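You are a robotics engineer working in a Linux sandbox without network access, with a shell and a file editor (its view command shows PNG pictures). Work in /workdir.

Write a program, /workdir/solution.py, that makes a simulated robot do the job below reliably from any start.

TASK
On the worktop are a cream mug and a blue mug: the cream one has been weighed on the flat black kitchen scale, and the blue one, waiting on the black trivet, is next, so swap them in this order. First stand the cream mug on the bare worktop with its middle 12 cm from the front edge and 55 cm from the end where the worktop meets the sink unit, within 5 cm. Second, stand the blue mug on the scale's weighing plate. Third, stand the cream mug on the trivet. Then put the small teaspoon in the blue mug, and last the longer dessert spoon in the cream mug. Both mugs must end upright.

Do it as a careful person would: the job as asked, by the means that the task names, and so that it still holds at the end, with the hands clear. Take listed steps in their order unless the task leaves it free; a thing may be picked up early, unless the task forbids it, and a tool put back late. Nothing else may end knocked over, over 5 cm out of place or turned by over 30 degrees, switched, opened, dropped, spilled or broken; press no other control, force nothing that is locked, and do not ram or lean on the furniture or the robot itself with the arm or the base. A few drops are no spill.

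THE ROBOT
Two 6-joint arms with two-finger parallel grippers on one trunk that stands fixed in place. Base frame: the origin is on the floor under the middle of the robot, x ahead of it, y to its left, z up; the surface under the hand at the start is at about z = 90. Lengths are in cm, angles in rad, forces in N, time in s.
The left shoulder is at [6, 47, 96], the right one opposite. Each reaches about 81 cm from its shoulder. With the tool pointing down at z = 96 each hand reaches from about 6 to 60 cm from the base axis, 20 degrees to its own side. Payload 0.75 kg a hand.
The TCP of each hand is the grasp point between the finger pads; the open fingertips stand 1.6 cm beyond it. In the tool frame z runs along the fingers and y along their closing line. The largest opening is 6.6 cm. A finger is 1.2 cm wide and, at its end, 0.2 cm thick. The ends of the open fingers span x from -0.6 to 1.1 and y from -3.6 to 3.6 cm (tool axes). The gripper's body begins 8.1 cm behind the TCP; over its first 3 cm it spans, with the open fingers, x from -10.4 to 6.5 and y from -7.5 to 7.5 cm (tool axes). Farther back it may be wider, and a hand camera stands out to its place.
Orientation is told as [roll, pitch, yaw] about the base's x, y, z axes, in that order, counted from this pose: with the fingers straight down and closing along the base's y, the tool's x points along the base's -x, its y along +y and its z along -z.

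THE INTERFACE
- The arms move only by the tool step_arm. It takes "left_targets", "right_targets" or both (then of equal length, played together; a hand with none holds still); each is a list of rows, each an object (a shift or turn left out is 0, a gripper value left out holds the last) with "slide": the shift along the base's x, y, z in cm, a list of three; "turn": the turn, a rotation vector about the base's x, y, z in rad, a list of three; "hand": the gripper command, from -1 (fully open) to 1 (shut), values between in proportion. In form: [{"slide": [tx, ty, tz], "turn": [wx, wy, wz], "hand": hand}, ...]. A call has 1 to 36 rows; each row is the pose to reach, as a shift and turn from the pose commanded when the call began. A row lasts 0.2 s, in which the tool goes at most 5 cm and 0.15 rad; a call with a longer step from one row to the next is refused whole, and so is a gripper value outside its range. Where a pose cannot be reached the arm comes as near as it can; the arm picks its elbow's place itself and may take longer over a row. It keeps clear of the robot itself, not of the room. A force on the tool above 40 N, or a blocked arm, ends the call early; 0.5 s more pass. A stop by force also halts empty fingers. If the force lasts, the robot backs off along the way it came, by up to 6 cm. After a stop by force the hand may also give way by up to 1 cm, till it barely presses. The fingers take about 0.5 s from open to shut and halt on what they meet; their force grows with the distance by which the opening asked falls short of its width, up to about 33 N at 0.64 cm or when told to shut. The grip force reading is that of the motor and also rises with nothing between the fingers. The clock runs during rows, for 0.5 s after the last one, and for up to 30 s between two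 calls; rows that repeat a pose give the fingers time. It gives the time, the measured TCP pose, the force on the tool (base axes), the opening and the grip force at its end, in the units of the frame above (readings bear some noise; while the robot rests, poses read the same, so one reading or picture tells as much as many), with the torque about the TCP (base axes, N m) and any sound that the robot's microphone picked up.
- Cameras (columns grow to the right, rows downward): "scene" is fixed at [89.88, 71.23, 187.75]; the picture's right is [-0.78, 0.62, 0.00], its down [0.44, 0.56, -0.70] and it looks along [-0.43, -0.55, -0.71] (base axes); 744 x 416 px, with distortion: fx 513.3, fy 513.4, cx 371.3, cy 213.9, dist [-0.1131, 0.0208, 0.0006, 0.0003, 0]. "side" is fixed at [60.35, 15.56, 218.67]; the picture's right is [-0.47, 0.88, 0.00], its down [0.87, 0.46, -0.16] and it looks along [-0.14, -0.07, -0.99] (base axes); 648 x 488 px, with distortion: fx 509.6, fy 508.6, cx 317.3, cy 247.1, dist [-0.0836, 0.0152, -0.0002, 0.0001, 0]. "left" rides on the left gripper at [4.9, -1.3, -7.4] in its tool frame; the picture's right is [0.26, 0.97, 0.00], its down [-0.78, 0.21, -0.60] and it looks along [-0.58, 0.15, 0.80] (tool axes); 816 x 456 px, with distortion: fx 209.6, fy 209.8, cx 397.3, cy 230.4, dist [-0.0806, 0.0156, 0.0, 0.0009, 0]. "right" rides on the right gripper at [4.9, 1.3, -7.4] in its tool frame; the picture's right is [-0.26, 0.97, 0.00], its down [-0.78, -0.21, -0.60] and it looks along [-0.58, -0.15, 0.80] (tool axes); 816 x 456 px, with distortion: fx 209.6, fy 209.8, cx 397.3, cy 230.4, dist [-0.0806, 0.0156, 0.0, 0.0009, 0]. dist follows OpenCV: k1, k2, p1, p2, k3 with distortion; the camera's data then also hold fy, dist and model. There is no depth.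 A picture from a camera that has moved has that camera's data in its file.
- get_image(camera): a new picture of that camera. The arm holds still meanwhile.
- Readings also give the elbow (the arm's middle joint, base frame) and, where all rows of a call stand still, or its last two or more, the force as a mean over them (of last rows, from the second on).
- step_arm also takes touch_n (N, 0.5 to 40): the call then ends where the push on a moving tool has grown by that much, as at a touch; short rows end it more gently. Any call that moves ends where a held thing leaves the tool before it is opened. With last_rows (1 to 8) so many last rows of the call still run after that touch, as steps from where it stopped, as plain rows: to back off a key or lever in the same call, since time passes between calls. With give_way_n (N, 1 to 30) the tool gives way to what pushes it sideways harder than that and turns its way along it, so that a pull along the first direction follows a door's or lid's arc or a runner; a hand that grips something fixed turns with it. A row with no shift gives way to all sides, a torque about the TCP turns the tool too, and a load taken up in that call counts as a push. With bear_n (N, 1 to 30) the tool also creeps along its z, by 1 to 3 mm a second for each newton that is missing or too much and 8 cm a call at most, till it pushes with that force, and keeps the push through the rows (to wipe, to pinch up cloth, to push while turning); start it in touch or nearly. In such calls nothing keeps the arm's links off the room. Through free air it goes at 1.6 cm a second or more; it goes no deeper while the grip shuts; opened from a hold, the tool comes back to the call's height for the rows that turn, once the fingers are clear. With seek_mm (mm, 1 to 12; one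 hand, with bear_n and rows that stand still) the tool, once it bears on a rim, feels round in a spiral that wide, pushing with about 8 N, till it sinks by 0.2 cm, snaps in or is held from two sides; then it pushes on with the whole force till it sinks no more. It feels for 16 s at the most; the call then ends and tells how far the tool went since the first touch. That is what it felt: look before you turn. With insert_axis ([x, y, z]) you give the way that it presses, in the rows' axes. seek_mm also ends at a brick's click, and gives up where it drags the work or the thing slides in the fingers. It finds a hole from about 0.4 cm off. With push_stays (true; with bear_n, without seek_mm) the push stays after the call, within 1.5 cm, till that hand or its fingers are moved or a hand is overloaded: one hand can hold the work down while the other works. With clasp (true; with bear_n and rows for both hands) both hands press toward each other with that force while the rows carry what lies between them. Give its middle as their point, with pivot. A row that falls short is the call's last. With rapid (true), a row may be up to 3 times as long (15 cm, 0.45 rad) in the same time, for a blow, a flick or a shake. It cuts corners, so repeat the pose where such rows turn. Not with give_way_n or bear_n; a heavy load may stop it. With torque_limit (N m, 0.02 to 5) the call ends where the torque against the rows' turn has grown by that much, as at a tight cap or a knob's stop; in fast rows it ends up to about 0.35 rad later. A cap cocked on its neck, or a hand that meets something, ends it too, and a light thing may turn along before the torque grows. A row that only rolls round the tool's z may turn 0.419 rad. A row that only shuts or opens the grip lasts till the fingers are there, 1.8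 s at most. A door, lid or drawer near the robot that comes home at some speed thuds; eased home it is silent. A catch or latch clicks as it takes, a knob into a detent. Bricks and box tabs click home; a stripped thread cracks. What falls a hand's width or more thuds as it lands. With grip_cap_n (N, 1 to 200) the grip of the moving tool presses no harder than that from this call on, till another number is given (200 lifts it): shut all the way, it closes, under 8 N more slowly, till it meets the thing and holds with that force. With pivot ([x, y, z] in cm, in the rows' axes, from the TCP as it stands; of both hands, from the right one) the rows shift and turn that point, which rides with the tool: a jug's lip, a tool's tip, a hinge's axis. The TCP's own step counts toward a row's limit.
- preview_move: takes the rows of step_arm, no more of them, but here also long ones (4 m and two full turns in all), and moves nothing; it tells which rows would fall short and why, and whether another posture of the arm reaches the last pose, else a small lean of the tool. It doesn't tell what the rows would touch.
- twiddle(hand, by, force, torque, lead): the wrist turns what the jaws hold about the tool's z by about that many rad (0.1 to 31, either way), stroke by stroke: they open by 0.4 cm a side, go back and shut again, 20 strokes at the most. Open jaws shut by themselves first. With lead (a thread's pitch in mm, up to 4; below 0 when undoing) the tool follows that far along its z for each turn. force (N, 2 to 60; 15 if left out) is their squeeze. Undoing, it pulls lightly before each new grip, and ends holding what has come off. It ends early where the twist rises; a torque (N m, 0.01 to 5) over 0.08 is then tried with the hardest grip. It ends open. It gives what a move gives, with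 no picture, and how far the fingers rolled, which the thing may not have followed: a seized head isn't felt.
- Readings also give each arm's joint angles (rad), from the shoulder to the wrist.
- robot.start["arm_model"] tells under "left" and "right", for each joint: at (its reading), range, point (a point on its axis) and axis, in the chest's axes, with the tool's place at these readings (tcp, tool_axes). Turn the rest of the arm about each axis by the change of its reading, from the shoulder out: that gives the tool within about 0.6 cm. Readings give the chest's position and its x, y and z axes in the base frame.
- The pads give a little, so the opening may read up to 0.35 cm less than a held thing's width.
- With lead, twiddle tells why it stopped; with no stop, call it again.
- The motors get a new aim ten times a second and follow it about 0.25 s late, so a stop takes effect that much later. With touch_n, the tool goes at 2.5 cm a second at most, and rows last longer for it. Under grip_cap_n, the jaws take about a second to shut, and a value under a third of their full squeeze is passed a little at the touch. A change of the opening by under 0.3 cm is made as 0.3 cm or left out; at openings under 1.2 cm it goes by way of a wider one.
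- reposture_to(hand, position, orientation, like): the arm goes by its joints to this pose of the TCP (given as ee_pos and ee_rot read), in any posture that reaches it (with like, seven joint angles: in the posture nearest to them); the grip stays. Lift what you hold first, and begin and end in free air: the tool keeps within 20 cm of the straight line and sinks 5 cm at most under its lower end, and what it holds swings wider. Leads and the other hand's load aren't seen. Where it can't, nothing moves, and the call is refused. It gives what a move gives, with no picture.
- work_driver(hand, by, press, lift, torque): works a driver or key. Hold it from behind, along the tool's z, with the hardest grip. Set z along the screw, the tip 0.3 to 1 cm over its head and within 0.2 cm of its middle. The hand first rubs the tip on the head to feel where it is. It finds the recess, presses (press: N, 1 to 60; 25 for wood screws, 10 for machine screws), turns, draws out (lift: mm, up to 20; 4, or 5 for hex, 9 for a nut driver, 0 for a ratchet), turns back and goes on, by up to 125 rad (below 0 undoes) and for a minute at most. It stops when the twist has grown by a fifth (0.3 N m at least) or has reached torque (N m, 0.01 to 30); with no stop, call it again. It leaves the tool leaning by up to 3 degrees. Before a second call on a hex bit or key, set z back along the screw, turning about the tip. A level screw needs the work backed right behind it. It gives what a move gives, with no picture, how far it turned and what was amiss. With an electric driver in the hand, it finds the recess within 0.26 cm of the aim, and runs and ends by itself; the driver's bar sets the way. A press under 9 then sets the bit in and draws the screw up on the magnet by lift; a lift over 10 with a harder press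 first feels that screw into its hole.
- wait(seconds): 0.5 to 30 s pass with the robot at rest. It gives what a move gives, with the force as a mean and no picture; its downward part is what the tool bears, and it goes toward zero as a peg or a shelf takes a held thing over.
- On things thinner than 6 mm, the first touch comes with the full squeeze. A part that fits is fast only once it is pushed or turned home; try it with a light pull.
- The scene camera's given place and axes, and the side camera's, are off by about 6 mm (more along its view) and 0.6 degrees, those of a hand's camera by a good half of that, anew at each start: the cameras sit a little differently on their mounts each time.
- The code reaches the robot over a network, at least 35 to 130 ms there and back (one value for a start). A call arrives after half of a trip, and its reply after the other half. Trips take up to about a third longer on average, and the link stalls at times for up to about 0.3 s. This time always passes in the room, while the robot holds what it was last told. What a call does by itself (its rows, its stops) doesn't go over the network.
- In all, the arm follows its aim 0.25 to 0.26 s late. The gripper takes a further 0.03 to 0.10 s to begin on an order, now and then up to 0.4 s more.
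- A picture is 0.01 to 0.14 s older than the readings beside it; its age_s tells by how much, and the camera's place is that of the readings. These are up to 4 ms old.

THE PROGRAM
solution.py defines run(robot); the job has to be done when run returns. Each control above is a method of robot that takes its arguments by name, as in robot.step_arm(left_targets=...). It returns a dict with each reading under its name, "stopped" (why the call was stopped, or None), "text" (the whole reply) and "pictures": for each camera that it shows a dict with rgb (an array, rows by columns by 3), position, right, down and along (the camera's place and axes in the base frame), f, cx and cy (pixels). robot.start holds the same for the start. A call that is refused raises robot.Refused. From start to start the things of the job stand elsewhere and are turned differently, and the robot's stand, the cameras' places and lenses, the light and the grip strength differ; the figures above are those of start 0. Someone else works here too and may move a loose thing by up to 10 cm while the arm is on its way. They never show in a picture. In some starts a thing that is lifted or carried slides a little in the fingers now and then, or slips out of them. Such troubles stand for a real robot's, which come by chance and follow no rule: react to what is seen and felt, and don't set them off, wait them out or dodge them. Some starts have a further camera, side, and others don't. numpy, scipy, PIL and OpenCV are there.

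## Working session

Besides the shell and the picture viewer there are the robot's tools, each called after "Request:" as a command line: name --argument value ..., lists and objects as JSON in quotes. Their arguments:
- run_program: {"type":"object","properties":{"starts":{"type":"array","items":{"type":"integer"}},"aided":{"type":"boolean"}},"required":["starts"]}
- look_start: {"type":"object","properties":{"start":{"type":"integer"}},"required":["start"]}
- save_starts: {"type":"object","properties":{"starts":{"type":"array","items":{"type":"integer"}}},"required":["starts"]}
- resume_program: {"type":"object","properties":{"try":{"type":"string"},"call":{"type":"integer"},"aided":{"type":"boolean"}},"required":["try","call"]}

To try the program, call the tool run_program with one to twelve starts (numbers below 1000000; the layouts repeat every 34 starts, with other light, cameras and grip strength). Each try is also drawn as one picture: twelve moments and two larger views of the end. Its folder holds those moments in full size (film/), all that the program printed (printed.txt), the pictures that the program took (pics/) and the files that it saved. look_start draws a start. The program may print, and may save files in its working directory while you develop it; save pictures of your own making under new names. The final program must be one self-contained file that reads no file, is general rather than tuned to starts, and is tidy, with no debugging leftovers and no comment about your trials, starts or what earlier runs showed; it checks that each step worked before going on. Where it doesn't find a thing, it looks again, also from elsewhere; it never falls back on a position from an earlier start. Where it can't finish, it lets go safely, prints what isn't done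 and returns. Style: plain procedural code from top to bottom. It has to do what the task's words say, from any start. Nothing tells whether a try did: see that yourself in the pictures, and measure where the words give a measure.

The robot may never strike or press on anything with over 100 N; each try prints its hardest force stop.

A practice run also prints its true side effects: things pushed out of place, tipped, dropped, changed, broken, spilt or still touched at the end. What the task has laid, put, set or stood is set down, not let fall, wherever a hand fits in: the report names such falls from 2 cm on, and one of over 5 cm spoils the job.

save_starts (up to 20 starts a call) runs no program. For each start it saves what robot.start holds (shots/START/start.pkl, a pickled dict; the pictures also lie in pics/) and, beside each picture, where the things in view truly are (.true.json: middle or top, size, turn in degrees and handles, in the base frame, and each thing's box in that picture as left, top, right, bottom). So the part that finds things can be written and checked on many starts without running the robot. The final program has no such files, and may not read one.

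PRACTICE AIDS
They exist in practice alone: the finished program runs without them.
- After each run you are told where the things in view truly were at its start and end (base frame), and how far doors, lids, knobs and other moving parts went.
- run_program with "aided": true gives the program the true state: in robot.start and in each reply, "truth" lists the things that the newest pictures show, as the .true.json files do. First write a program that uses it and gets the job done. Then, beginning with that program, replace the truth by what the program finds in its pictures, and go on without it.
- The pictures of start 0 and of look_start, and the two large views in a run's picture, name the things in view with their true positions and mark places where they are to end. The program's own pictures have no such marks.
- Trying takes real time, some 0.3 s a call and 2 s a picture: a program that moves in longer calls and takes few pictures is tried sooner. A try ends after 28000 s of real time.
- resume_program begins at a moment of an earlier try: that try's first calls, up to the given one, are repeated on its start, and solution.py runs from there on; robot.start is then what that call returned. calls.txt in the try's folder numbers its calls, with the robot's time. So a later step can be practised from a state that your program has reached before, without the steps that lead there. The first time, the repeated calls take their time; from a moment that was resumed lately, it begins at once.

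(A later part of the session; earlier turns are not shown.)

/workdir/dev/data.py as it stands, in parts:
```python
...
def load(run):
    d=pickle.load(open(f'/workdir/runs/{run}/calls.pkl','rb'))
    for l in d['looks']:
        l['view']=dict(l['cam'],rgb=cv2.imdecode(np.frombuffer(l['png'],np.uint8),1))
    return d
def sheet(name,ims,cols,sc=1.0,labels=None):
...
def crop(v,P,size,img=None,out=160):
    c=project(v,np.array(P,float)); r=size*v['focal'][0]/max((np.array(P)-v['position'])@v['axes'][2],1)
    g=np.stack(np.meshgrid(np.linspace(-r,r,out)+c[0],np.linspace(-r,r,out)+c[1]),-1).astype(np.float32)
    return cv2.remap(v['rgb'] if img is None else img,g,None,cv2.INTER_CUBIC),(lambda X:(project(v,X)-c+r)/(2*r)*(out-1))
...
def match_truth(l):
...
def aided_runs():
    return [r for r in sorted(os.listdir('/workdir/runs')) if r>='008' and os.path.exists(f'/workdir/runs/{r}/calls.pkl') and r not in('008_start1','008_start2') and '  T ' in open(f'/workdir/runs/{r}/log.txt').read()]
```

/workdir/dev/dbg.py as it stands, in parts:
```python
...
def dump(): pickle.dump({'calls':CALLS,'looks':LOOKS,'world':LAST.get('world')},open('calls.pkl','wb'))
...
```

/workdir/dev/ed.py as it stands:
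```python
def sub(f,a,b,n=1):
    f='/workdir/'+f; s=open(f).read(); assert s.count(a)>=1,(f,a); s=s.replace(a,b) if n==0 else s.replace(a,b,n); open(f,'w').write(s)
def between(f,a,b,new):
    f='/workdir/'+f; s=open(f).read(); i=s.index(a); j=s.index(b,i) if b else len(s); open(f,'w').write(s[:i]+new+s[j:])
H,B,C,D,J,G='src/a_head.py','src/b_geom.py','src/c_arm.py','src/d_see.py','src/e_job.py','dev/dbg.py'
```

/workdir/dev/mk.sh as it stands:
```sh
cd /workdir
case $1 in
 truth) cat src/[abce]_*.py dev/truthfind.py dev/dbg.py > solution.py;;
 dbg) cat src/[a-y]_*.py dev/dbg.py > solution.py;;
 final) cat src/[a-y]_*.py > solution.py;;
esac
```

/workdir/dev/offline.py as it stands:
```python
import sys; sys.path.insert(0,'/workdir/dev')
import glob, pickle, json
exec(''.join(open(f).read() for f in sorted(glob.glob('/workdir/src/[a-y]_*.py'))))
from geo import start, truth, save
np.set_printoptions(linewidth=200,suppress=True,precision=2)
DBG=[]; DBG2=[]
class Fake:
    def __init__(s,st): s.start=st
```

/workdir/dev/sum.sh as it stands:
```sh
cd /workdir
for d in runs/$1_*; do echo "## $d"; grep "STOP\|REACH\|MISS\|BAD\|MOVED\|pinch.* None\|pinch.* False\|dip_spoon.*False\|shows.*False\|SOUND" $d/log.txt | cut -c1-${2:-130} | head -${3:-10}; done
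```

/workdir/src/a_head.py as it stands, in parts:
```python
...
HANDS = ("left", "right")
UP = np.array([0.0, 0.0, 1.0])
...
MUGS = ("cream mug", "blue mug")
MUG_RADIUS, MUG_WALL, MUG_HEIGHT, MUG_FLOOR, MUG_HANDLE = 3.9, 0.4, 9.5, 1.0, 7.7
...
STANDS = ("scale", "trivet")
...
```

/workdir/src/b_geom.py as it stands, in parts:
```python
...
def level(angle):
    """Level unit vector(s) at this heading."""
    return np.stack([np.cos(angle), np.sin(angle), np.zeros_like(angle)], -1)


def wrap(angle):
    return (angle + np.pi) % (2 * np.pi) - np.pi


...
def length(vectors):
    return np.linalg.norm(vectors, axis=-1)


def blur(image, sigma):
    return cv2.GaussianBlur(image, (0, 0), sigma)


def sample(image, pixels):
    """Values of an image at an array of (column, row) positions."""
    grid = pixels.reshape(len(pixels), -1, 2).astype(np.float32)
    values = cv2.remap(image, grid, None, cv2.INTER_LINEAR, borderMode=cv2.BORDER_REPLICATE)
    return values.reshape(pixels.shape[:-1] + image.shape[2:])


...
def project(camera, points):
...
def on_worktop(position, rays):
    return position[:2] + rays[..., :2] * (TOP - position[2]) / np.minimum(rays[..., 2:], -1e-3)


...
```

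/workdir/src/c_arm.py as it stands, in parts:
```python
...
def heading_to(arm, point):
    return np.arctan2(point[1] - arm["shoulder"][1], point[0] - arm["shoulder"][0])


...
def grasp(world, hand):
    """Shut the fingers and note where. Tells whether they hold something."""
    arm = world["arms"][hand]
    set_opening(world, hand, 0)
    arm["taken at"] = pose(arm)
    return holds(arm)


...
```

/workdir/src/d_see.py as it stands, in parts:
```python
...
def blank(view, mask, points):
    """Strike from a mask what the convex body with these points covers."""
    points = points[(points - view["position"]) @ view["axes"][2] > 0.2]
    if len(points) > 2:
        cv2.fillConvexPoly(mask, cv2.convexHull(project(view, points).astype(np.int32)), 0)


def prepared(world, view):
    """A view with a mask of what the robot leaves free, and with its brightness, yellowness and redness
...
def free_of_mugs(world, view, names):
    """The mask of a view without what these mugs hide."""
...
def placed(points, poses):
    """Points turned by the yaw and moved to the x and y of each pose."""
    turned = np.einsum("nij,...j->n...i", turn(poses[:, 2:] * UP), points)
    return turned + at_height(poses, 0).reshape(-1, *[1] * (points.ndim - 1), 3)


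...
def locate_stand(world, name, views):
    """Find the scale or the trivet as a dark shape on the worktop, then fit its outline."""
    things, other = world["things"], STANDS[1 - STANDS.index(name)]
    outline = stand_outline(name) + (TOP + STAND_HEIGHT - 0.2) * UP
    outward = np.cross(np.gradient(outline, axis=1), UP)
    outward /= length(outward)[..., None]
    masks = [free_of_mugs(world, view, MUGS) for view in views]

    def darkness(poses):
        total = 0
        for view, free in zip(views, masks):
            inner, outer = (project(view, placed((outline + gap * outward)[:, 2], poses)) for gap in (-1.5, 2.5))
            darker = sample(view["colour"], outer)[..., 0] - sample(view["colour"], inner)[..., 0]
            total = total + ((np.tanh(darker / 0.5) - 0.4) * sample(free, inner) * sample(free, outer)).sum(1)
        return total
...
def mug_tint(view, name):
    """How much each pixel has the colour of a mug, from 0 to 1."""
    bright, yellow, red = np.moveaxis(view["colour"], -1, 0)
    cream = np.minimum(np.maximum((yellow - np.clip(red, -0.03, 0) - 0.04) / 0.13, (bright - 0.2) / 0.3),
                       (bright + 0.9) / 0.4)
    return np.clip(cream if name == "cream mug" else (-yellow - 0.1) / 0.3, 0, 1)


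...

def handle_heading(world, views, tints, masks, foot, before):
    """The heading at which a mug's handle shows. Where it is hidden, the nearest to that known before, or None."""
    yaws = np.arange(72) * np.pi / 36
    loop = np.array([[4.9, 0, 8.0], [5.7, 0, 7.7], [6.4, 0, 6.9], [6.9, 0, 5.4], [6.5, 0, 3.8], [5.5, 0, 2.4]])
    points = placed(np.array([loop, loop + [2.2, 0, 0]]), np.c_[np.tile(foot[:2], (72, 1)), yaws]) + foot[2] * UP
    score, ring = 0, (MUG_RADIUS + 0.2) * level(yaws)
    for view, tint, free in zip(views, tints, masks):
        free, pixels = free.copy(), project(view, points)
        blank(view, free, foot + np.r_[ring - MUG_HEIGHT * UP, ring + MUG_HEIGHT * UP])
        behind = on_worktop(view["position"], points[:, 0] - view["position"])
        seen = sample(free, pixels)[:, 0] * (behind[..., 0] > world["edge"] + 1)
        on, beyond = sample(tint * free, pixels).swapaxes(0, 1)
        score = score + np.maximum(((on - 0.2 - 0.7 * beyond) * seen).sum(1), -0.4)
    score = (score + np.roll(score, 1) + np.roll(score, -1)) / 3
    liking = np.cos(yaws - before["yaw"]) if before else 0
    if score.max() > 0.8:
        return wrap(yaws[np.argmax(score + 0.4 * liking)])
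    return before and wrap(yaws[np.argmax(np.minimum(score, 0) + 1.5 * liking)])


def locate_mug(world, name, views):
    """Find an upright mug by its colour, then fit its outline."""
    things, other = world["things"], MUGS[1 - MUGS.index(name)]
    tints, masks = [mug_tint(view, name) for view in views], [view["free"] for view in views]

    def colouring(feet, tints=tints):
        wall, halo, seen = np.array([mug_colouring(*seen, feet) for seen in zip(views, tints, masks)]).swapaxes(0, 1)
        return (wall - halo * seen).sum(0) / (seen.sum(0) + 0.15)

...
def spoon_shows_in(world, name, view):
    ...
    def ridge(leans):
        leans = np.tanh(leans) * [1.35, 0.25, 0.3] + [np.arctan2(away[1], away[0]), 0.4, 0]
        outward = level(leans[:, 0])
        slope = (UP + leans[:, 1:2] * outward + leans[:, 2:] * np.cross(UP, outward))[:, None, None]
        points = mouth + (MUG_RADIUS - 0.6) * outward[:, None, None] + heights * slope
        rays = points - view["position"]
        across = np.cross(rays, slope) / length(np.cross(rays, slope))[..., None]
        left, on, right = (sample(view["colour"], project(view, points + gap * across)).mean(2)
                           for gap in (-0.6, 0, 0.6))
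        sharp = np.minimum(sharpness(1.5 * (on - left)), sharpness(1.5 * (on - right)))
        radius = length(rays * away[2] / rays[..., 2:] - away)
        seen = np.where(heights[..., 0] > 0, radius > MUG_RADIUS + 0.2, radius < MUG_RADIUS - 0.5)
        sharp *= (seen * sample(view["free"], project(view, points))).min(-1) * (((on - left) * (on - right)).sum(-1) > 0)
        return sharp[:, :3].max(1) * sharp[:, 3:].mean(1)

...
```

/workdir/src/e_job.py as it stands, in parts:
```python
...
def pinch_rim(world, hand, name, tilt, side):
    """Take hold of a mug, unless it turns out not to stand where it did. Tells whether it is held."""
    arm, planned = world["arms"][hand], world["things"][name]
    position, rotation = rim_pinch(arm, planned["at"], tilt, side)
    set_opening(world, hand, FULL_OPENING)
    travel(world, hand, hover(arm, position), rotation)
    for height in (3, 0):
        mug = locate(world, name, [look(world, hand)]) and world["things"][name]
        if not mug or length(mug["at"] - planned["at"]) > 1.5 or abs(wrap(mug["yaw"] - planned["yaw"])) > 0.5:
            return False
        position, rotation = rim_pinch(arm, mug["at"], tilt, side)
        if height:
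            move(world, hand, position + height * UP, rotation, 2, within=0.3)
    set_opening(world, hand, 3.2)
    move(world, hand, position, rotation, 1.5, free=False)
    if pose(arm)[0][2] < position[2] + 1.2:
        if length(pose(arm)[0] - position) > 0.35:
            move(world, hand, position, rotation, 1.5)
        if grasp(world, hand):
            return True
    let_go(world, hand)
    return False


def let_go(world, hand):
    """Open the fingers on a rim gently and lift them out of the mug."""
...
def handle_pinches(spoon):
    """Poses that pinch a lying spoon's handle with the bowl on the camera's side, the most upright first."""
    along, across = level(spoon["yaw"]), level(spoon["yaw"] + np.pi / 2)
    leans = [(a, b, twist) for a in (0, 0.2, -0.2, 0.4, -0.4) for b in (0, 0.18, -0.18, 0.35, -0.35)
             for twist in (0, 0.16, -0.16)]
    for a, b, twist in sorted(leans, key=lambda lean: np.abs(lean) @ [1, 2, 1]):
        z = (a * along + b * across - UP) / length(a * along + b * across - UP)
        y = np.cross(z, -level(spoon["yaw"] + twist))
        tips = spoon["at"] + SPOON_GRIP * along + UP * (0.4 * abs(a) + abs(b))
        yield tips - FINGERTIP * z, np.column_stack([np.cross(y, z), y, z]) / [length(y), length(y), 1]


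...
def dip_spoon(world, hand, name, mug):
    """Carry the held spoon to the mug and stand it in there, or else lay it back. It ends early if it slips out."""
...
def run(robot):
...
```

```bash
cd /workdir; sh dev/sum.sh 014 150; grep -h "shows" runs/014*/log.txt | awk '{print $4,$5}' | tr '\n' ' '; grep -h -A1 "  ease" runs/014*/log.txt | grep -B1 shut | grep -v "^--" | paste - - | head -12
```

```text
## runs/014_start11
 loc #57 blue mug ok rff [ 1.19  0.83 -0.  ] at [48.4  8.3 91.8] -75 MOVED 1.5 err [-0.1  0.1  0. ] -2 0.2s
 loc #84 cream mug ok rff [1.07 0.82 0.  ] at [51.  -7.2 91.8] -105 MOVED 1.3 err [-0.1  0.2  0. ] 1 0.3s
## runs/014_start13
 loc #29 cream mug ok rff [0.95 0.75 0.  ] at [ 31.8 -12.9  90. ] -70 MOVED 1.5 err [ 0.1 -0.1  0. ] 1 0.3s
## runs/014_start18
 loc #55 blue mug ok rff [ 1.17  0.83 -0.02] at [48.1  9.4 91.8] -65 MOVED 1.8 err [0.1 0.2 0. ] 1 0.3s
 loc #85 cream mug ok rff [1.09 0.79 0.  ] at [50.9 -6.3 91.8] -100 MOVED 1.5 err [-0.1  0.2  0. ] 2 0.2s
## runs/014_start21
 loc #55 cream mug ok rff [0.69 0.37 0.  ] at [32.8 -9.8 90. ] 175 err [-0.3  0.3  0. ] -75 BAD 0.3s
 loc #57 cream mug ok ff [0.69 0.38 0.  ] at [32.8 -9.8 90. ] 175 err [-0.3  0.3  0. ] -75 BAD 0.2s
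 loc #62 cream mug ok r [ 0.83  0.58 -0.02] at [32.9 -9.8 90. ] 155 err [-0.2  0.2  0. ] -95 BAD 0.1s
 loc #64 cream mug ok r [ 0.82  0.6  -0.05] at [32.9 -9.9 90. ] 160 err [-0.3  0.2  0. ] -90 BAD 0.1s
## runs/014_start22
## runs/014_start26
 loc #58 blue mug MISS ff [0.88 0.2  0.  ] best [48.36  8.76 91.8 ] 0.2s
## runs/014_start27
## runs/014_start28
 loc #28 cream mug ok lff [ 0.85  0.56 -0.  ] at [31.5 -4.4 90. ] -175 err [ 0.1 -0.   0. ] -65 BAD 0.2s
 loc #55 cream mug ok rff [0.76 0.5  0.  ] at [31.3 -4.5 90. ] 140 err [-0.1 -0.1  0. ] -110 BAD 0.3s
 loc #57 cream mug ok ff [0.76 0.5  0.  ] at [31.3 -4.5 90. ] 140 err [-0.1 -0.1  0. ] -110 BAD 0.2s
 loc #62 cream mug ok r [0.84 0.53 0.  ] at [31.5 -4.3 90. ] 170 err [0.  0.1 0. ] -80 BAD 0.1s
 -> pinch_rim right cream mug False cpu 22
 loc #65 cream mug ok rff [0.87 0.58 0.  ] at [31.4 -4.3 90. ] 170 err [-0.   0.1  0. ] -80 BAD 0.3s
 loc #68 cream mug ok r [0.82 0.5  0.  ] at [31.5 -4.3 90. ] 170 err [0.1 0.1 0. ] -80 BAD 0.1s
 loc #70 cream mug ok r [0.83 0.58 0.  ] at [31.4 -4.4 90. ] 175 err [-0.  0.  0.] -75 BAD 0.1s
## runs/014_start29
 -> pinch_handle dessert spoon cream mug None cpu 32
 loc #129 dessert spoon ok r [ 0.78  1.   17.52] at [ 30.2 -43.5  90. ] 73 MOVED 12.0 err [0.5 0.5 0.5] 2 0.5s
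## runs/014_start30
 loc #4 teaspoon MISS rlrlff [ 0.13  0.   12.14] best [31.89 32.   20.98 26.66] 2.7s
 loc #7 teaspoon MISS r [ 0.44  1.   13.93] best [30.98  0.45 21.68 10.83] 1.0s
 loc #10 teaspoon MISS l [ 0.1  1.  11.9] best [29.87  6.21 18.67  2.22] 0.6s
 loc #13 teaspoon MISS r [ 0.17  0.   16.96] best [ 50.45 -30.67  67.2  -33.34] 0.8s
 loc #16 teaspoon MISS l [ 0.14  1.   18.  ] best [43.67  6.98 61.6   5.36] 0.8s
## runs/014_start31
 loc #29 cream mug ok rff [0.96 0.69 0.  ] at [31.9 -1.8 90. ] -60 MOVED 2.8 err [ 0.  -0.1  0. ] 1 0.3s
 loc #55 blue mug ok rff [ 1.18  0.83 -0.02] at [50.6 -2.  91.8] -65 MOVED 1.5 err [ 0.  -0.1  0. ] 2 0.2s
## runs/014_start32
 loc #55 blue mug ok rff [ 1.01  0.74 -0.04] at [34.4 -5.  90. ] -65 MOVED 1.4 err [0.  0.2 0. ] -1 0.3s
   STOP 70 stopped in row 6 (left hand): the held thing left the tool; the commanded pose is now the measured one
 loc #78 blue mug ok lff [ 1.04  0.69 -0.06] at [36.9 -3.2 90. ] -60 MOVED 3.1 err [0.  0.1 0. ] -2 0.3s
True [87.05] True [88.92] True [84.82] True [75.21] True [86.08] True [81.65] True [85.57] True [91.84] True [81.95] True [90.94] True [80.1] True [91.24] True [88.67] True [75.88] True [88.3] True [84.9] True [89.5] True [94.99] True [88.67] True [93.93] True [73.11] True [92.46] True [83.76] True [94.64]   ease [-0.01  0.02  0.  ] F [-0.3, -0.5, -1.4]	  shut 0.8 33.1 F [-1.9, -0.7, -0.5]
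  ease [0.   0.   0.03] F [4.9, 3.1, 4.1]	  shut 0.81 22.9 F [4.7, 3.3, 2.5]
  ease [-0.   -0.01  0.06] F [-4.8, 8.6, -5.1]	  shut 0.81 26.7 F [-2.7, 3.5, 0.6]
  ease [ 0.01 -0.02  0.03] F [-0.5, 0.5, -2.5]	  shut 0.84 26.8 F [-1.5, 0.4, 0.1]
  ease [ 0. -0. -0.] F [2.8, -2.7, -1.1]	  shut 0.81 26.7 F [4.0, -1.7, -0.3]
  ease [-0.04  0.02 -0.  ] F [-0.8, 0.7, -3.8]	  shut 0.78 32.7 F [-0.5, 0.8, -0.3]
  ease [-0.06 -0.   -0.  ] F [-2.7, 1.9, -4.4]	  shut 0.81 32.7 F [-6.1, 4.7, 0.1]
  ease [ 0. -0.  0.] F [1.2, -0.6, -1.6]	  shut 0.0 25.8 F [0.7, 0.2, -2.0]
  ease [0. 0. 0.] F [2.2, 3.9, -0.8]	  shut 0.8 28.5 F [1.7, 3.9, 0.4]
```

View /workdir/runs/014_start32/film.png

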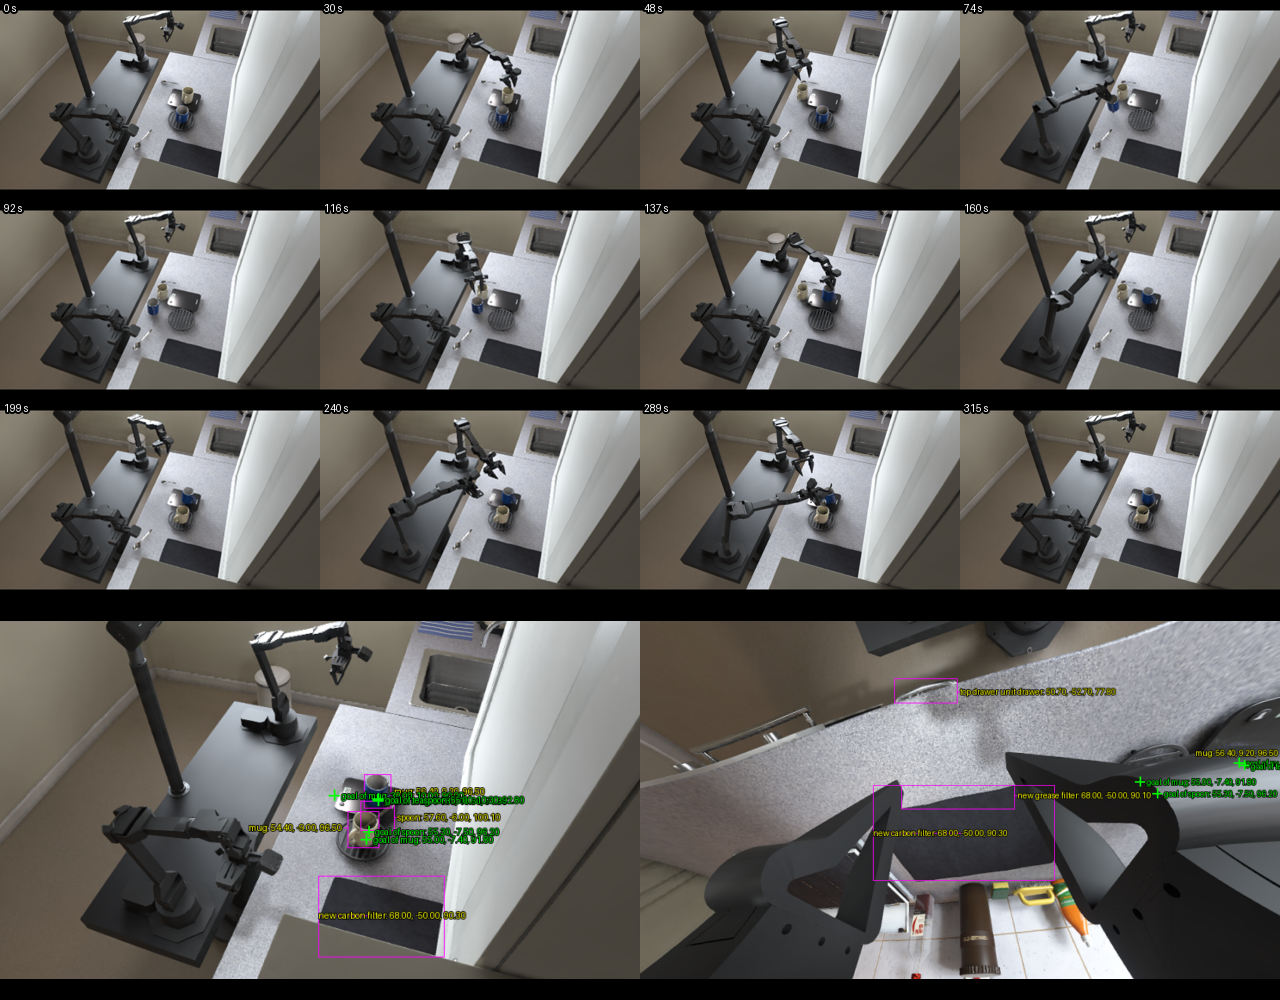

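```bash
cd /workdir/dev && cat > v2.py <<'E'
from data import *
ims=[];lab=[]
for run,calls in(('014_start21',(53,54,55,62)),('014_start28',(26,27,28,62,70))):
    d=load(run)
    for l in d['looks']:
        if l['call'] in calls:
            v=prepared({'arms':l['arms']},l['view']); T=match_truth(l)
            m=(T.get('cream mug') or l['things']['cream mug'])['at']+5*UP
            a=crop(v,m,11,out=130)[0]; b=crop(v,m,11,img=np.dstack([mug_tint(v,'cream mug')*255]*3)*(0.3+0.7*v['free'][...,None]),out=130)[0]
            ims.append(np.vstack([a,b.clip(0,255)])); lab.append(f"{run[-2:]} {l['name']} {l['call']}")
d=load('014_start30'); ims2=[]
for l in d['looks']:
    if l['name'] in HANDS and 0<l['call']<11:
        v=prepared({'arms':l['arms']},l['view']); ims2.append(crop(v,[33.4,4,91],14,img=v['rgb']*(0.5+0.5*v['free'][...,None]),out=260)[0].clip(0,255))
W=np.hstack(ims); W2=np.hstack(ims2)
sheet('a.png',[W,W2],1)
E
python3 v2.py; grep "teaspoon" ../runs/014_start30/log.txt | head -12 | cut -c1-130
```

```text
      T 1 teaspoon (33.4, 4.0, 90.7) 179.0 0
 loc #4 teaspoon MISS rlrlff [ 0.13  0.   12.14] best [31.89 32.   20.98 26.66] 2.7s
 loc #7 teaspoon MISS r [ 0.44  1.   13.93] best [30.98  0.45 21.68 10.83] 1.0s
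 loc #10 teaspoon MISS l [ 0.1  1.  11.9] best [29.87  6.21 18.67  2.22] 0.6s
 loc #13 teaspoon MISS r [ 0.17  0.   16.96] best [ 50.45 -30.67  67.2  -33.34] 0.8s
 loc #16 teaspoon MISS l [ 0.14  1.   18.  ] best [43.67  6.98 61.6   5.36] 0.8s
 loc #18 teaspoon ok l [ 1.05  1.   13.69] at [26.7  3.9 90. ] 1 err [ 0.3 -0.2  0. ] 2 0.5s
== put_spoon teaspoon blue mug
 loc #100 teaspoon ok l [ 0.99  1.   14.27] at [26.3  4.1 90. ] -1 err [-0.1  0.   0. ] 0 0.5s
 -> plan_spoon teaspoon blue mug ('left', ([38.12,  4.  , 91.6 ]), ([ 0.,  0., -1.])) cpu 35
 loc #104 teaspoon ok l [ 1.21  1.   14.26] at [26.3  4.2 90. ] -1 err [-0.1  0.1  0. ] -0 0.5s
      T 109 teaspoon (33.4, 3.9, 90.7) 178.0 3
```

View /workdir/v/a.png

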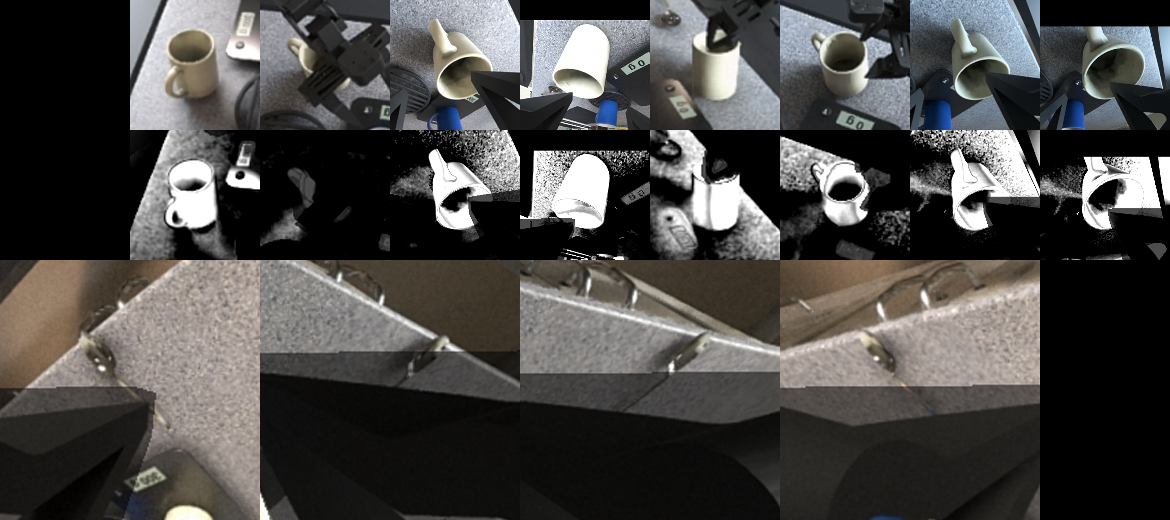

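```bash
cd /workdir/dev && cat > h_data.py <<'E'
from data import *
out=[]
for run in [r for r in aided_runs() if r>='011']:
    d=load(run); G=[]; T={}
    for l in d['looks']:
        if G and l['call']<=G[-1][-1]['call']+1: G[-1].append(l)
        else: G.append([l])
    for g in G[1:]:
        for l in g:
            if l['truth']: T.update(match_truth(l))
        l=g[-1]
        if len(l['things'])<4 or 'carry_mug' in l['where'] or 'put_spoon' in l['where']: continue
        names=[n for n in MUGS if n in T and T[n]['tilt']<3 and (len(g)>1 or length(g[0]['cam']['position']-T[n]['at'])<30)]
        out.append({'run':run,'call':l['call'],'looks':[{k:x[k] for k in('png','cam','arms')} for x in g],'T':dict(T),'names':names})
pickle.dump(out,open('/workdir/cache/h.pkl','wb')); print(len(out))
E
python3 h_data.py; cat > t_h.py <<'E'
from data import *
S=pickle.load(open('/workdir/cache/h.pkl','rb'))[::int(sys.argv[1])]
def new(world, views, tints, masks, foot, before, K=0.8, B=0.15, TH=0.8):
    yaws = np.arange(72) * np.pi / 36
    loop = np.array([[4.9, 0, 8.0], [5.7, 0, 7.7], [6.4, 0, 6.9], [6.9, 0, 5.4], [6.5, 0, 3.8], [5.5, 0, 2.4]])
    points = placed(loop, np.c_[np.tile(foot[:2], (72, 1)), yaws]) + foot[2] * UP
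    score, ring = 0, (MUG_RADIUS + 0.2) * level(yaws)
    for view, tint, free in zip(views, tints, masks):
        free, rays = free.copy(), points - view["position"]
        blank(view, free, foot + np.r_[ring - MUG_HEIGHT * UP, ring + MUG_HEIGHT * UP])
        across = np.cross(rays, np.gradient(points, axis=1))
        pixels = project(view, points + np.multiply.outer([0, 1.3, -1.3], across / length(across)[..., None]))
        seen = sample(free, pixels)[0] * (on_worktop(view["position"], rays)[..., 0] > world["edge"] + 1)
        on, left, right = sample(tint * free, pixels)
        score = score + np.maximum(((on - B - K * np.maximum(left, right)) * seen).sum(1), -0.4)
    score = (score + np.roll(score, 1) + np.roll(score, -1)) / 3
    liking = np.cos(yaws - before["yaw"]) if before else 0
    if score.max() > TH:
        return wrap(yaws[np.argmax(score + 0.4 * liking)])
    return before and wrap(yaws[np.argmax(np.minimum(score, 0) + 1.5 * liking)])
F=[handle_heading,new,lambda *a:new(*a,K=1.0,B=0.1),lambda *a:new(*a,K=1.0,B=0.1,TH=1.2)]
rng=np.random.default_rng(0); R=[]
for o in S:
    V=[prepared({'arms':x['arms']},dict(x['cam'],rgb=cv2.imdecode(np.frombuffer(x['png'],np.uint8),1))) for x in o['looks']]
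    w={'things':o['T'],'edge':o['T'].get('edge',22)}
    for n in o['names']:
        t=o['T'][n]; foot=t['at']+np.r_[rng.normal(0,0.15,2),0]; other=MUGS[1-MUGS.index(n)]
        tints=[mug_tint(v,n) for v in V]
        masks=[free_of_mugs(w,v,[other] if other in o['T'] and length(o['T'][other]['at']-v['position'])<length(foot-v['position']) else []) for v in V]
        r=[]
        for f in F:
            for before in(None,{'yaw':t['yaw']+0.1}):
                y=f(w,V,tints,masks,foot,before); r.append(np.nan if y is None else abs(np.degrees(wrap(y-t['yaw']))))
        R.append([n==MUGS[0],len(V),*r])
R=np.array(R,float)
for c in(1,0):
  for k in range(len(F)):
    a,b=R[R[:,0]==c,2+2*k],R[R[:,0]==c,3+2*k]; print(MUGS[1-c],k,len(a),'no prior: none',np.isnan(a).sum(),'>25',(a>25).sum(),'>50',(a>50).sum(),'| prior >25',(b>25).sum(),'>50',(b>50).sum(),'med',np.median(b).round(1))
E
time python3 t_h.py 1
```

```text
443
cream mug 0 424 no prior: none 132 >25 13 >50 12 | prior >25 13 >50 12 med 4.0
cream mug 1 424 no prior: none 159 >25 12 >50 9 | prior >25 10 >50 7 med 5.0
cream mug 2 424 no prior: none 157 >25 18 >50 15 | prior >25 15 >50 12 med 5.0
cream mug 3 424 no prior: none 197 >25 10 >50 7 | prior >25 9 >50 6 med 5.0
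blue mug 0 371 no prior: none 55 >25 0 >50 0 | prior >25 0 >50 0 med 2.0
blue mug 1 371 no prior: none 75 >25 2 >50 2 | prior >25 1 >50 1 med 2.0
blue mug 2 371 no prior: none 89 >25 4 >50 4 | prior >25 4 >50 4 med 3.0
blue mug 3 371 no prior: none 121 >25 2 >50 2 | prior >25 2 >50 2 med 4.0
real	0m56.134s
user	0m55.004s
sys	0m1.288s
```

```bash
cd /workdir/dev && cat > t_h2.py <<'E'
exec(open('t_h.py').read().split('F=[')[0])
rng=np.random.default_rng(0); ims=[];lab=[]
for o in S:
    if 'cream mug' not in o['names']: continue
    V=[prepared({'arms':x['arms']},dict(x['cam'],rgb=cv2.imdecode(np.frombuffer(x['png'],np.uint8),1))) for x in o['looks']]
    w={'things':o['T'],'edge':o['T'].get('edge',22)}; n='cream mug'
    t=o['T'][n]; foot=t['at']+np.r_[rng.normal(0,0.15,2),0]; other=MUGS[1]
    tints=[mug_tint(v,n) for v in V]
    masks=[free_of_mugs(w,v,[other] if other in o['T'] and length(o['T'][other]['at']-v['position'])<length(foot-v['position']) else []) for v in V]
    y=new(w,V,tints,masks,foot,{'yaw':t['yaw']+0.1}); e=np.degrees(wrap(y-t['yaw']))
    if abs(e)>25:
        print(o['run'],o['call'],len(V),round(e),t['at'])
        for v,ti,m in zip(V,tints,masks):
            a,f=crop(v,foot+5*UP,11,out=120); b=crop(v,foot+5*UP,11,img=np.dstack([ti*255]*3)*(0.3+0.7*m[...,None]),out=120)[0].clip(0,255)
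            a=np.ascontiguousarray(a); cv2.circle(a,tuple(f(foot+6.9*level(y)+5.4*UP).astype(int)),3,(255,0,0),1)
            ims.append(np.vstack([a,b])); lab.append(f"{o['run'][9:]} {o['call']}")
sheet('a.png',ims[:30],10,labels=lab)
E
python3 t_h2.py 1
```

```text
011_start20 65 1 86 [36.31 10.68 90.  ]
014_start11 150 4 141 [51.11 -7.32 91.8 ]
014_start21 64 1 -90 [ 33.13 -10.06  90.  ]
014_start26 14 1 -25 [49.8  10.95 91.8 ]
014_start28 70 1 -75 [31.43 -4.36 90.  ]
014_start29 35 1 154 [31.55  5.6  90.  ]
014_start29 63 1 114 [31.55  5.6  90.  ]
```

View /workdir/v/a.png

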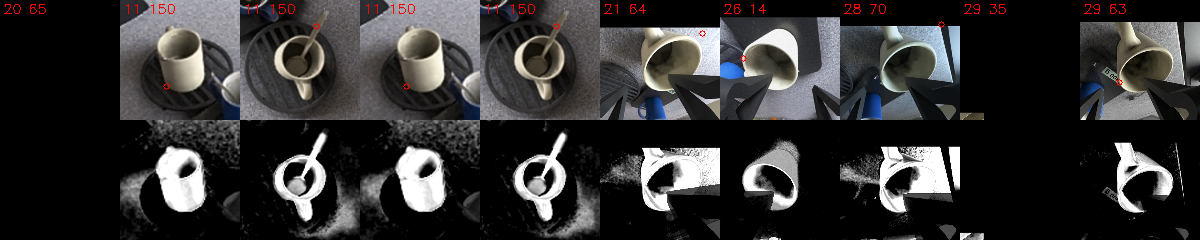

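```bash
cd /workdir/dev && python3 - <<'E'
from ed import *
between(D,'def handle_heading','def locate_mug','''def handle_heading(world, views, tints, masks, foot, before):
    """The heading at which a mug's handle shows. Where it is hidden, the nearest to that known before, or None."""
    yaws = np.arange(72) * np.pi / 36
    loop = np.array([[4.9, 0, 8.0], [5.7, 0, 7.7], [6.4, 0, 6.9], [6.9, 0, 5.4], [6.5, 0, 3.8], [5.5, 0, 2.4]])
    points = placed(loop, np.c_[np.tile(foot[:2], (72, 1)), yaws]) + foot[2] * UP
    score, ring = 0, (MUG_RADIUS + 0.2) * level(yaws)
    for view, tint, free in zip(views, tints, masks):
        beside, rays = free.copy(), points - view["position"]
        blank(view, beside, foot + np.r_[ring - MUG_HEIGHT * UP, ring + MUG_HEIGHT * UP])
        across = unit(np.cross(rays, np.gradient(points, axis=1)))
        pixels = project(view, points + np.multiply.outer([0, 1.3, -1.3], across))
        seen = (sample(beside, pixels)[0] * sample(free, pixels).min(0)
                * (on_worktop(view["position"], rays)[..., 0] > world["edge"] + 1))
        on, left, right = sample(tint * beside, pixels)
        score = score + np.maximum(((on - 0.15 - 0.8 * np.maximum(left, right)) * seen).sum(1), -0.4)
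    score = (score + np.roll(score, 1) + np.roll(score, -1)) / 3
    if not before:
        return wrap(yaws[np.argmax(score)]) if score.max() > 0.8 else None
    trust = 1.6 if length((foot - before["at"])[:2]) < 3 else 0.6
    return wrap(yaws[np.argmax(score + trust * np.cos(yaws - before["yaw"]))])


''')
sub(B,'def blur(image','''def unit(vectors):
    return vectors / length(vectors)[..., None]


def blur(image''')
sub(D,'across = np.cross(rays, slope) / length(np.cross(rays, slope))[..., None]','across = unit(np.cross(rays, slope))')
sub(D,'''    outward = np.cross(np.gradient(outline, axis=1), UP)
    outward /= length(outward)[..., None]
''','''    outward = unit(np.cross(np.gradient(outline, axis=1), UP))
''')
sub(J,'''        z = (a * along + b * across - UP) / length(a * along + b * across - UP)
        y = np.cross(z, -level(spoon["yaw"] + twist))
''','''        z = unit(a * along + b * across - UP)
        y = unit(np.cross(z, -level(spoon["yaw"] + twist)))
''')
sub(J,' / [length(y), length(y), 1]','')
s=open('t_h.py').read()
s=s.replace("F=[handle_heading,new,lambda *a:new(*a,K=1.0,B=0.1),lambda *a:new(*a,K=1.0,B=0.1,TH=1.2)]","F=[handle_heading,lambda *a:handle_heading(*a[:-1],a[-1] and dict(a[-1],yaw=a[-1]['yaw']+0.7)),lambda *a:handle_heading(*a[:-1],a[-1] and dict(a[-1],yaw=a[-1]['yaw']+1.5,at=a[-1]['at']+5))]").replace("{'yaw':t['yaw']+0.1}","{'yaw':t['yaw']+0.1,'at':t['at']}")
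open('t_h.py','w').write(s)
E
python3 t_h.py 1; cd ..; for f in runs/01*/log.txt; do grep -H " T .*mug" $f | awk -v f=$f '{gsub(/[(),]/,""); if ($7<97 && $9<2) print f,$3,$5,$6,$8}' | head -0; done; grep -h "mug.*MOVED [3-9]" runs/01*/log.txt | cut -c1-120
```

```text
cream mug 0 424 no prior: none 172 >25 11 >50 8 | prior >25 8 >50 2 med 4.0
cream mug 1 424 no prior: none 172 >25 11 >50 8 | prior >25 135 >50 13 med 5.0
cream mug 2 424 no prior: none 172 >25 11 >50 8 | prior >25 155 >50 151 med 5.0
blue mug 0 371 no prior: none 80 >25 2 >50 2 | prior >25 1 >50 1 med 2.0
blue mug 1 371 no prior: none 80 >25 2 >50 2 | prior >25 56 >50 4 med 2.0
blue mug 2 371 no prior: none 80 >25 2 >50 2 | prior >25 63 >50 59 med 2.0
 loc #64 blue mug ok l [1.11 0.85] at [ 34.5 -11.6  90. ] -70 MOVED 5.0 err [0.3 0.1 0. ] 1 0.1s
 loc #100 cream mug ok rff [0.9  0.66 0.  ] at [28.   9.9 90. ] -95 MOVED 5.7 err [-0.1 -0.1  0. ] 1 0.3s
 loc #96 cream mug ok r [0.77 0.47 0.  ] at [28.1  0.8 90. ] -105 MOVED 5.2 err [0.1 0.2 0. ] 1 0.1s
 loc #64 cream mug ok r [0.66 0.28 0.  ] at [ 29.3 -12.3  90. ] -110 MOVED 8.8 err [ 0.1 -0.6  0. ] 1 0.1s
 loc #78 blue mug ok lff [ 1.04  0.69 -0.06] at [36.9 -3.2 90. ] -60 MOVED 3.1 err [0.  0.1 0. ] -2 0.3s
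```

```bash
cd /workdir/dev && cat > st.py <<'E'
from data import *
import re
print('run   park axis/box | blue axis/box | cream axis/box | plans')
for run in [r for r in aided_runs() if r>=sys.argv[1]]:
    d=pickle.load(open(f'/workdir/runs/{run}/calls.pkl','rb')); T={}; park=None
    for l in d['looks']:
        if not l['truth']: continue
        T.update(match_truth(l))
        c=T.get('cream mug')
        if park is None and c is not None and 'edge' in T and abs(c['at'][2]-90)<0.3 and l['things'] and 'pinch_rim' in l['where'] and 'carry_mug' not in l['where']:
            g=np.array([T['edge']+12,T['end']-55]); park=[length(c['at'][:2]-g),length((c['at']+1.85*level(c['yaw']))[:2]-g)]
    o=[]
    for m,s in zip(MUGS[::-1],STANDS): c=T[m]; o+=[length((c['at']-T[s]['at'])[:2]),length((c['at']+1.85*level(c['yaw'])-T[s]['at'])[:2])]
    L=open(f'/workdir/runs/{run}/log.txt').read()
    P=re.findall(r"plan_carry (\w)\w+ mug.*?\('(\w)\w+', \(([\d.]+)\), (-?1), \(\[(.*?)\]",L)
    print(run[9:].ljust(4),np.round(park or [],1),np.round(o,1),' '.join(f"{a}{b}{np.degrees(float(t)):.0f}{'+' if s=='1' else '-'}{length(np.array(v.split(','),float)):.1f}" for a,b,t,s,v in P))
E
python3 st.py 014; python3 - <<'E'
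import json
for t in json.load(open('/workdir/shots/0/pics/000_scene.true.json')) if 0 else []: print(t)
import glob
f=glob.glob('/workdir/shots/0/pics/*side*.true.json')[0]
d=json.load(open(f))
for t in (d if isinstance(d,list) else d.get('things',d)): 
    if any(k in t['name'] for k in('scale','trivet','spoon')): print({k:v for k,v in t.items() if k!='box'})
E
```

```text
run   park axis/box | blue axis/box | cream axis/box | plans
11   [2.3 2.9] [2.1 3.5 1.4 1.1] cl19+0.0 br49+3.4 cr22+0.0
13   [3.1 1.7] [0.9 1.9 0.7 1.5] cr22+0.0 br22+0.0 cr16+0.0
18   [2.2 3.2] [2.1 3.  1.6 0.8] cl19+0.0 br52+3.4 cr25+0.0
21   [0.9 2.3] [1.1 2.6 0.9 1.1] cl31+0.0 br40+1.7 cr16-0.0
22   [2.6 1.9] [0.8 2.2 0.5 1.4] cr40+0.0 br37+1.1 cr16+0.0
26   [2.4 3.3] [2.3 3.8 0.7 1.2] cl16+0.0 br49+3.4 cr22+0.0
27   [2.3 3.2] [1.7 3.2 1.3 0.6] cl25+0.0 br43+2.3 cr19+0.0
28   [2.6 3.4] [0.8 2.5 1.  1.3] cl37+0.0 br37+1.1 cr16-0.0 cr16-0.0
29   [2.5 3.1] [1.7 3.2 0.7 1.4] cl25+0.0 br43+2.3 cr19-0.0
30   [2.2 1.6] [0.3 1.8 0.7 1.7] cr40+0.0 br37+1.1 cr16+0.0
31   [3.9 2.1] [1.3 1.6 0.6 1.4] cr31+0.0 br31+0.0 cr16+0.0
32   [2.5 3.3] [0.3 2.1 0.4 1.7] cl31+0.0 br34+26.7 bl31+0.0 bl31+0.0 cr37+0.0
{'name': 'kitchen scale pan', 'top': [49.8, 11.1, 91.8], 'size': [14.6, 14.0], 'yaw': -90.0}
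{'name': 'trivet', 'top': [50.0, -6.9, 91.8], 'size': [12.2, 12.2], 'yaw': -90.0}
{'name': 'teaspoon', 'centre': [28.8, 25.0, 90.7], 'size': [14.0, 2.9, 1.4], 'yaw': 156.0, 'tilt': 0, 'foot_top_z': [90.0, 91.4], 'handles': [[30.6, 24.2, 90.7]]}
{'name': 'spoon', 'centre': [29.9, -18.7, 90.9], 'size': [18.9, 3.9, 1.8], 'yaw': 174.0, 'tilt': 0, 'foot_top_z': [90.0, 91.8], 'handles': [[32.5, -18.9, 90.8]]}
```

```bash
cd /workdir/dev && python3 - <<'E'
from ed import *
sub(J,'''        if grasp(world, hand):
            return True
    let_go(world, hand)
''','''        if grasp(world, hand):
            return True
    else:
        mug["yaw"] = wrap(heading_to(arm, position) + side * np.pi / 2)      # a finger may have met the handle
    let_go(world, hand)
''')
E
cd .. && sh dev/mk.sh dbg; cat > dev/sum.sh <<'E'
cd /workdir
for d in runs/$1_*; do echo "## $d"; grep "STOP\|REACH\|MISS\|BAD\|MOVED [3-9]\|MOVED [0-9][0-9]\|pinch.* None\|pinch.* False\|dip_spoon.*False\|shows.*False\|SOUND" $d/log.txt | cut -c1-${2:-130} | head -${3:-10}; done
E
```

```text
(no output)
```

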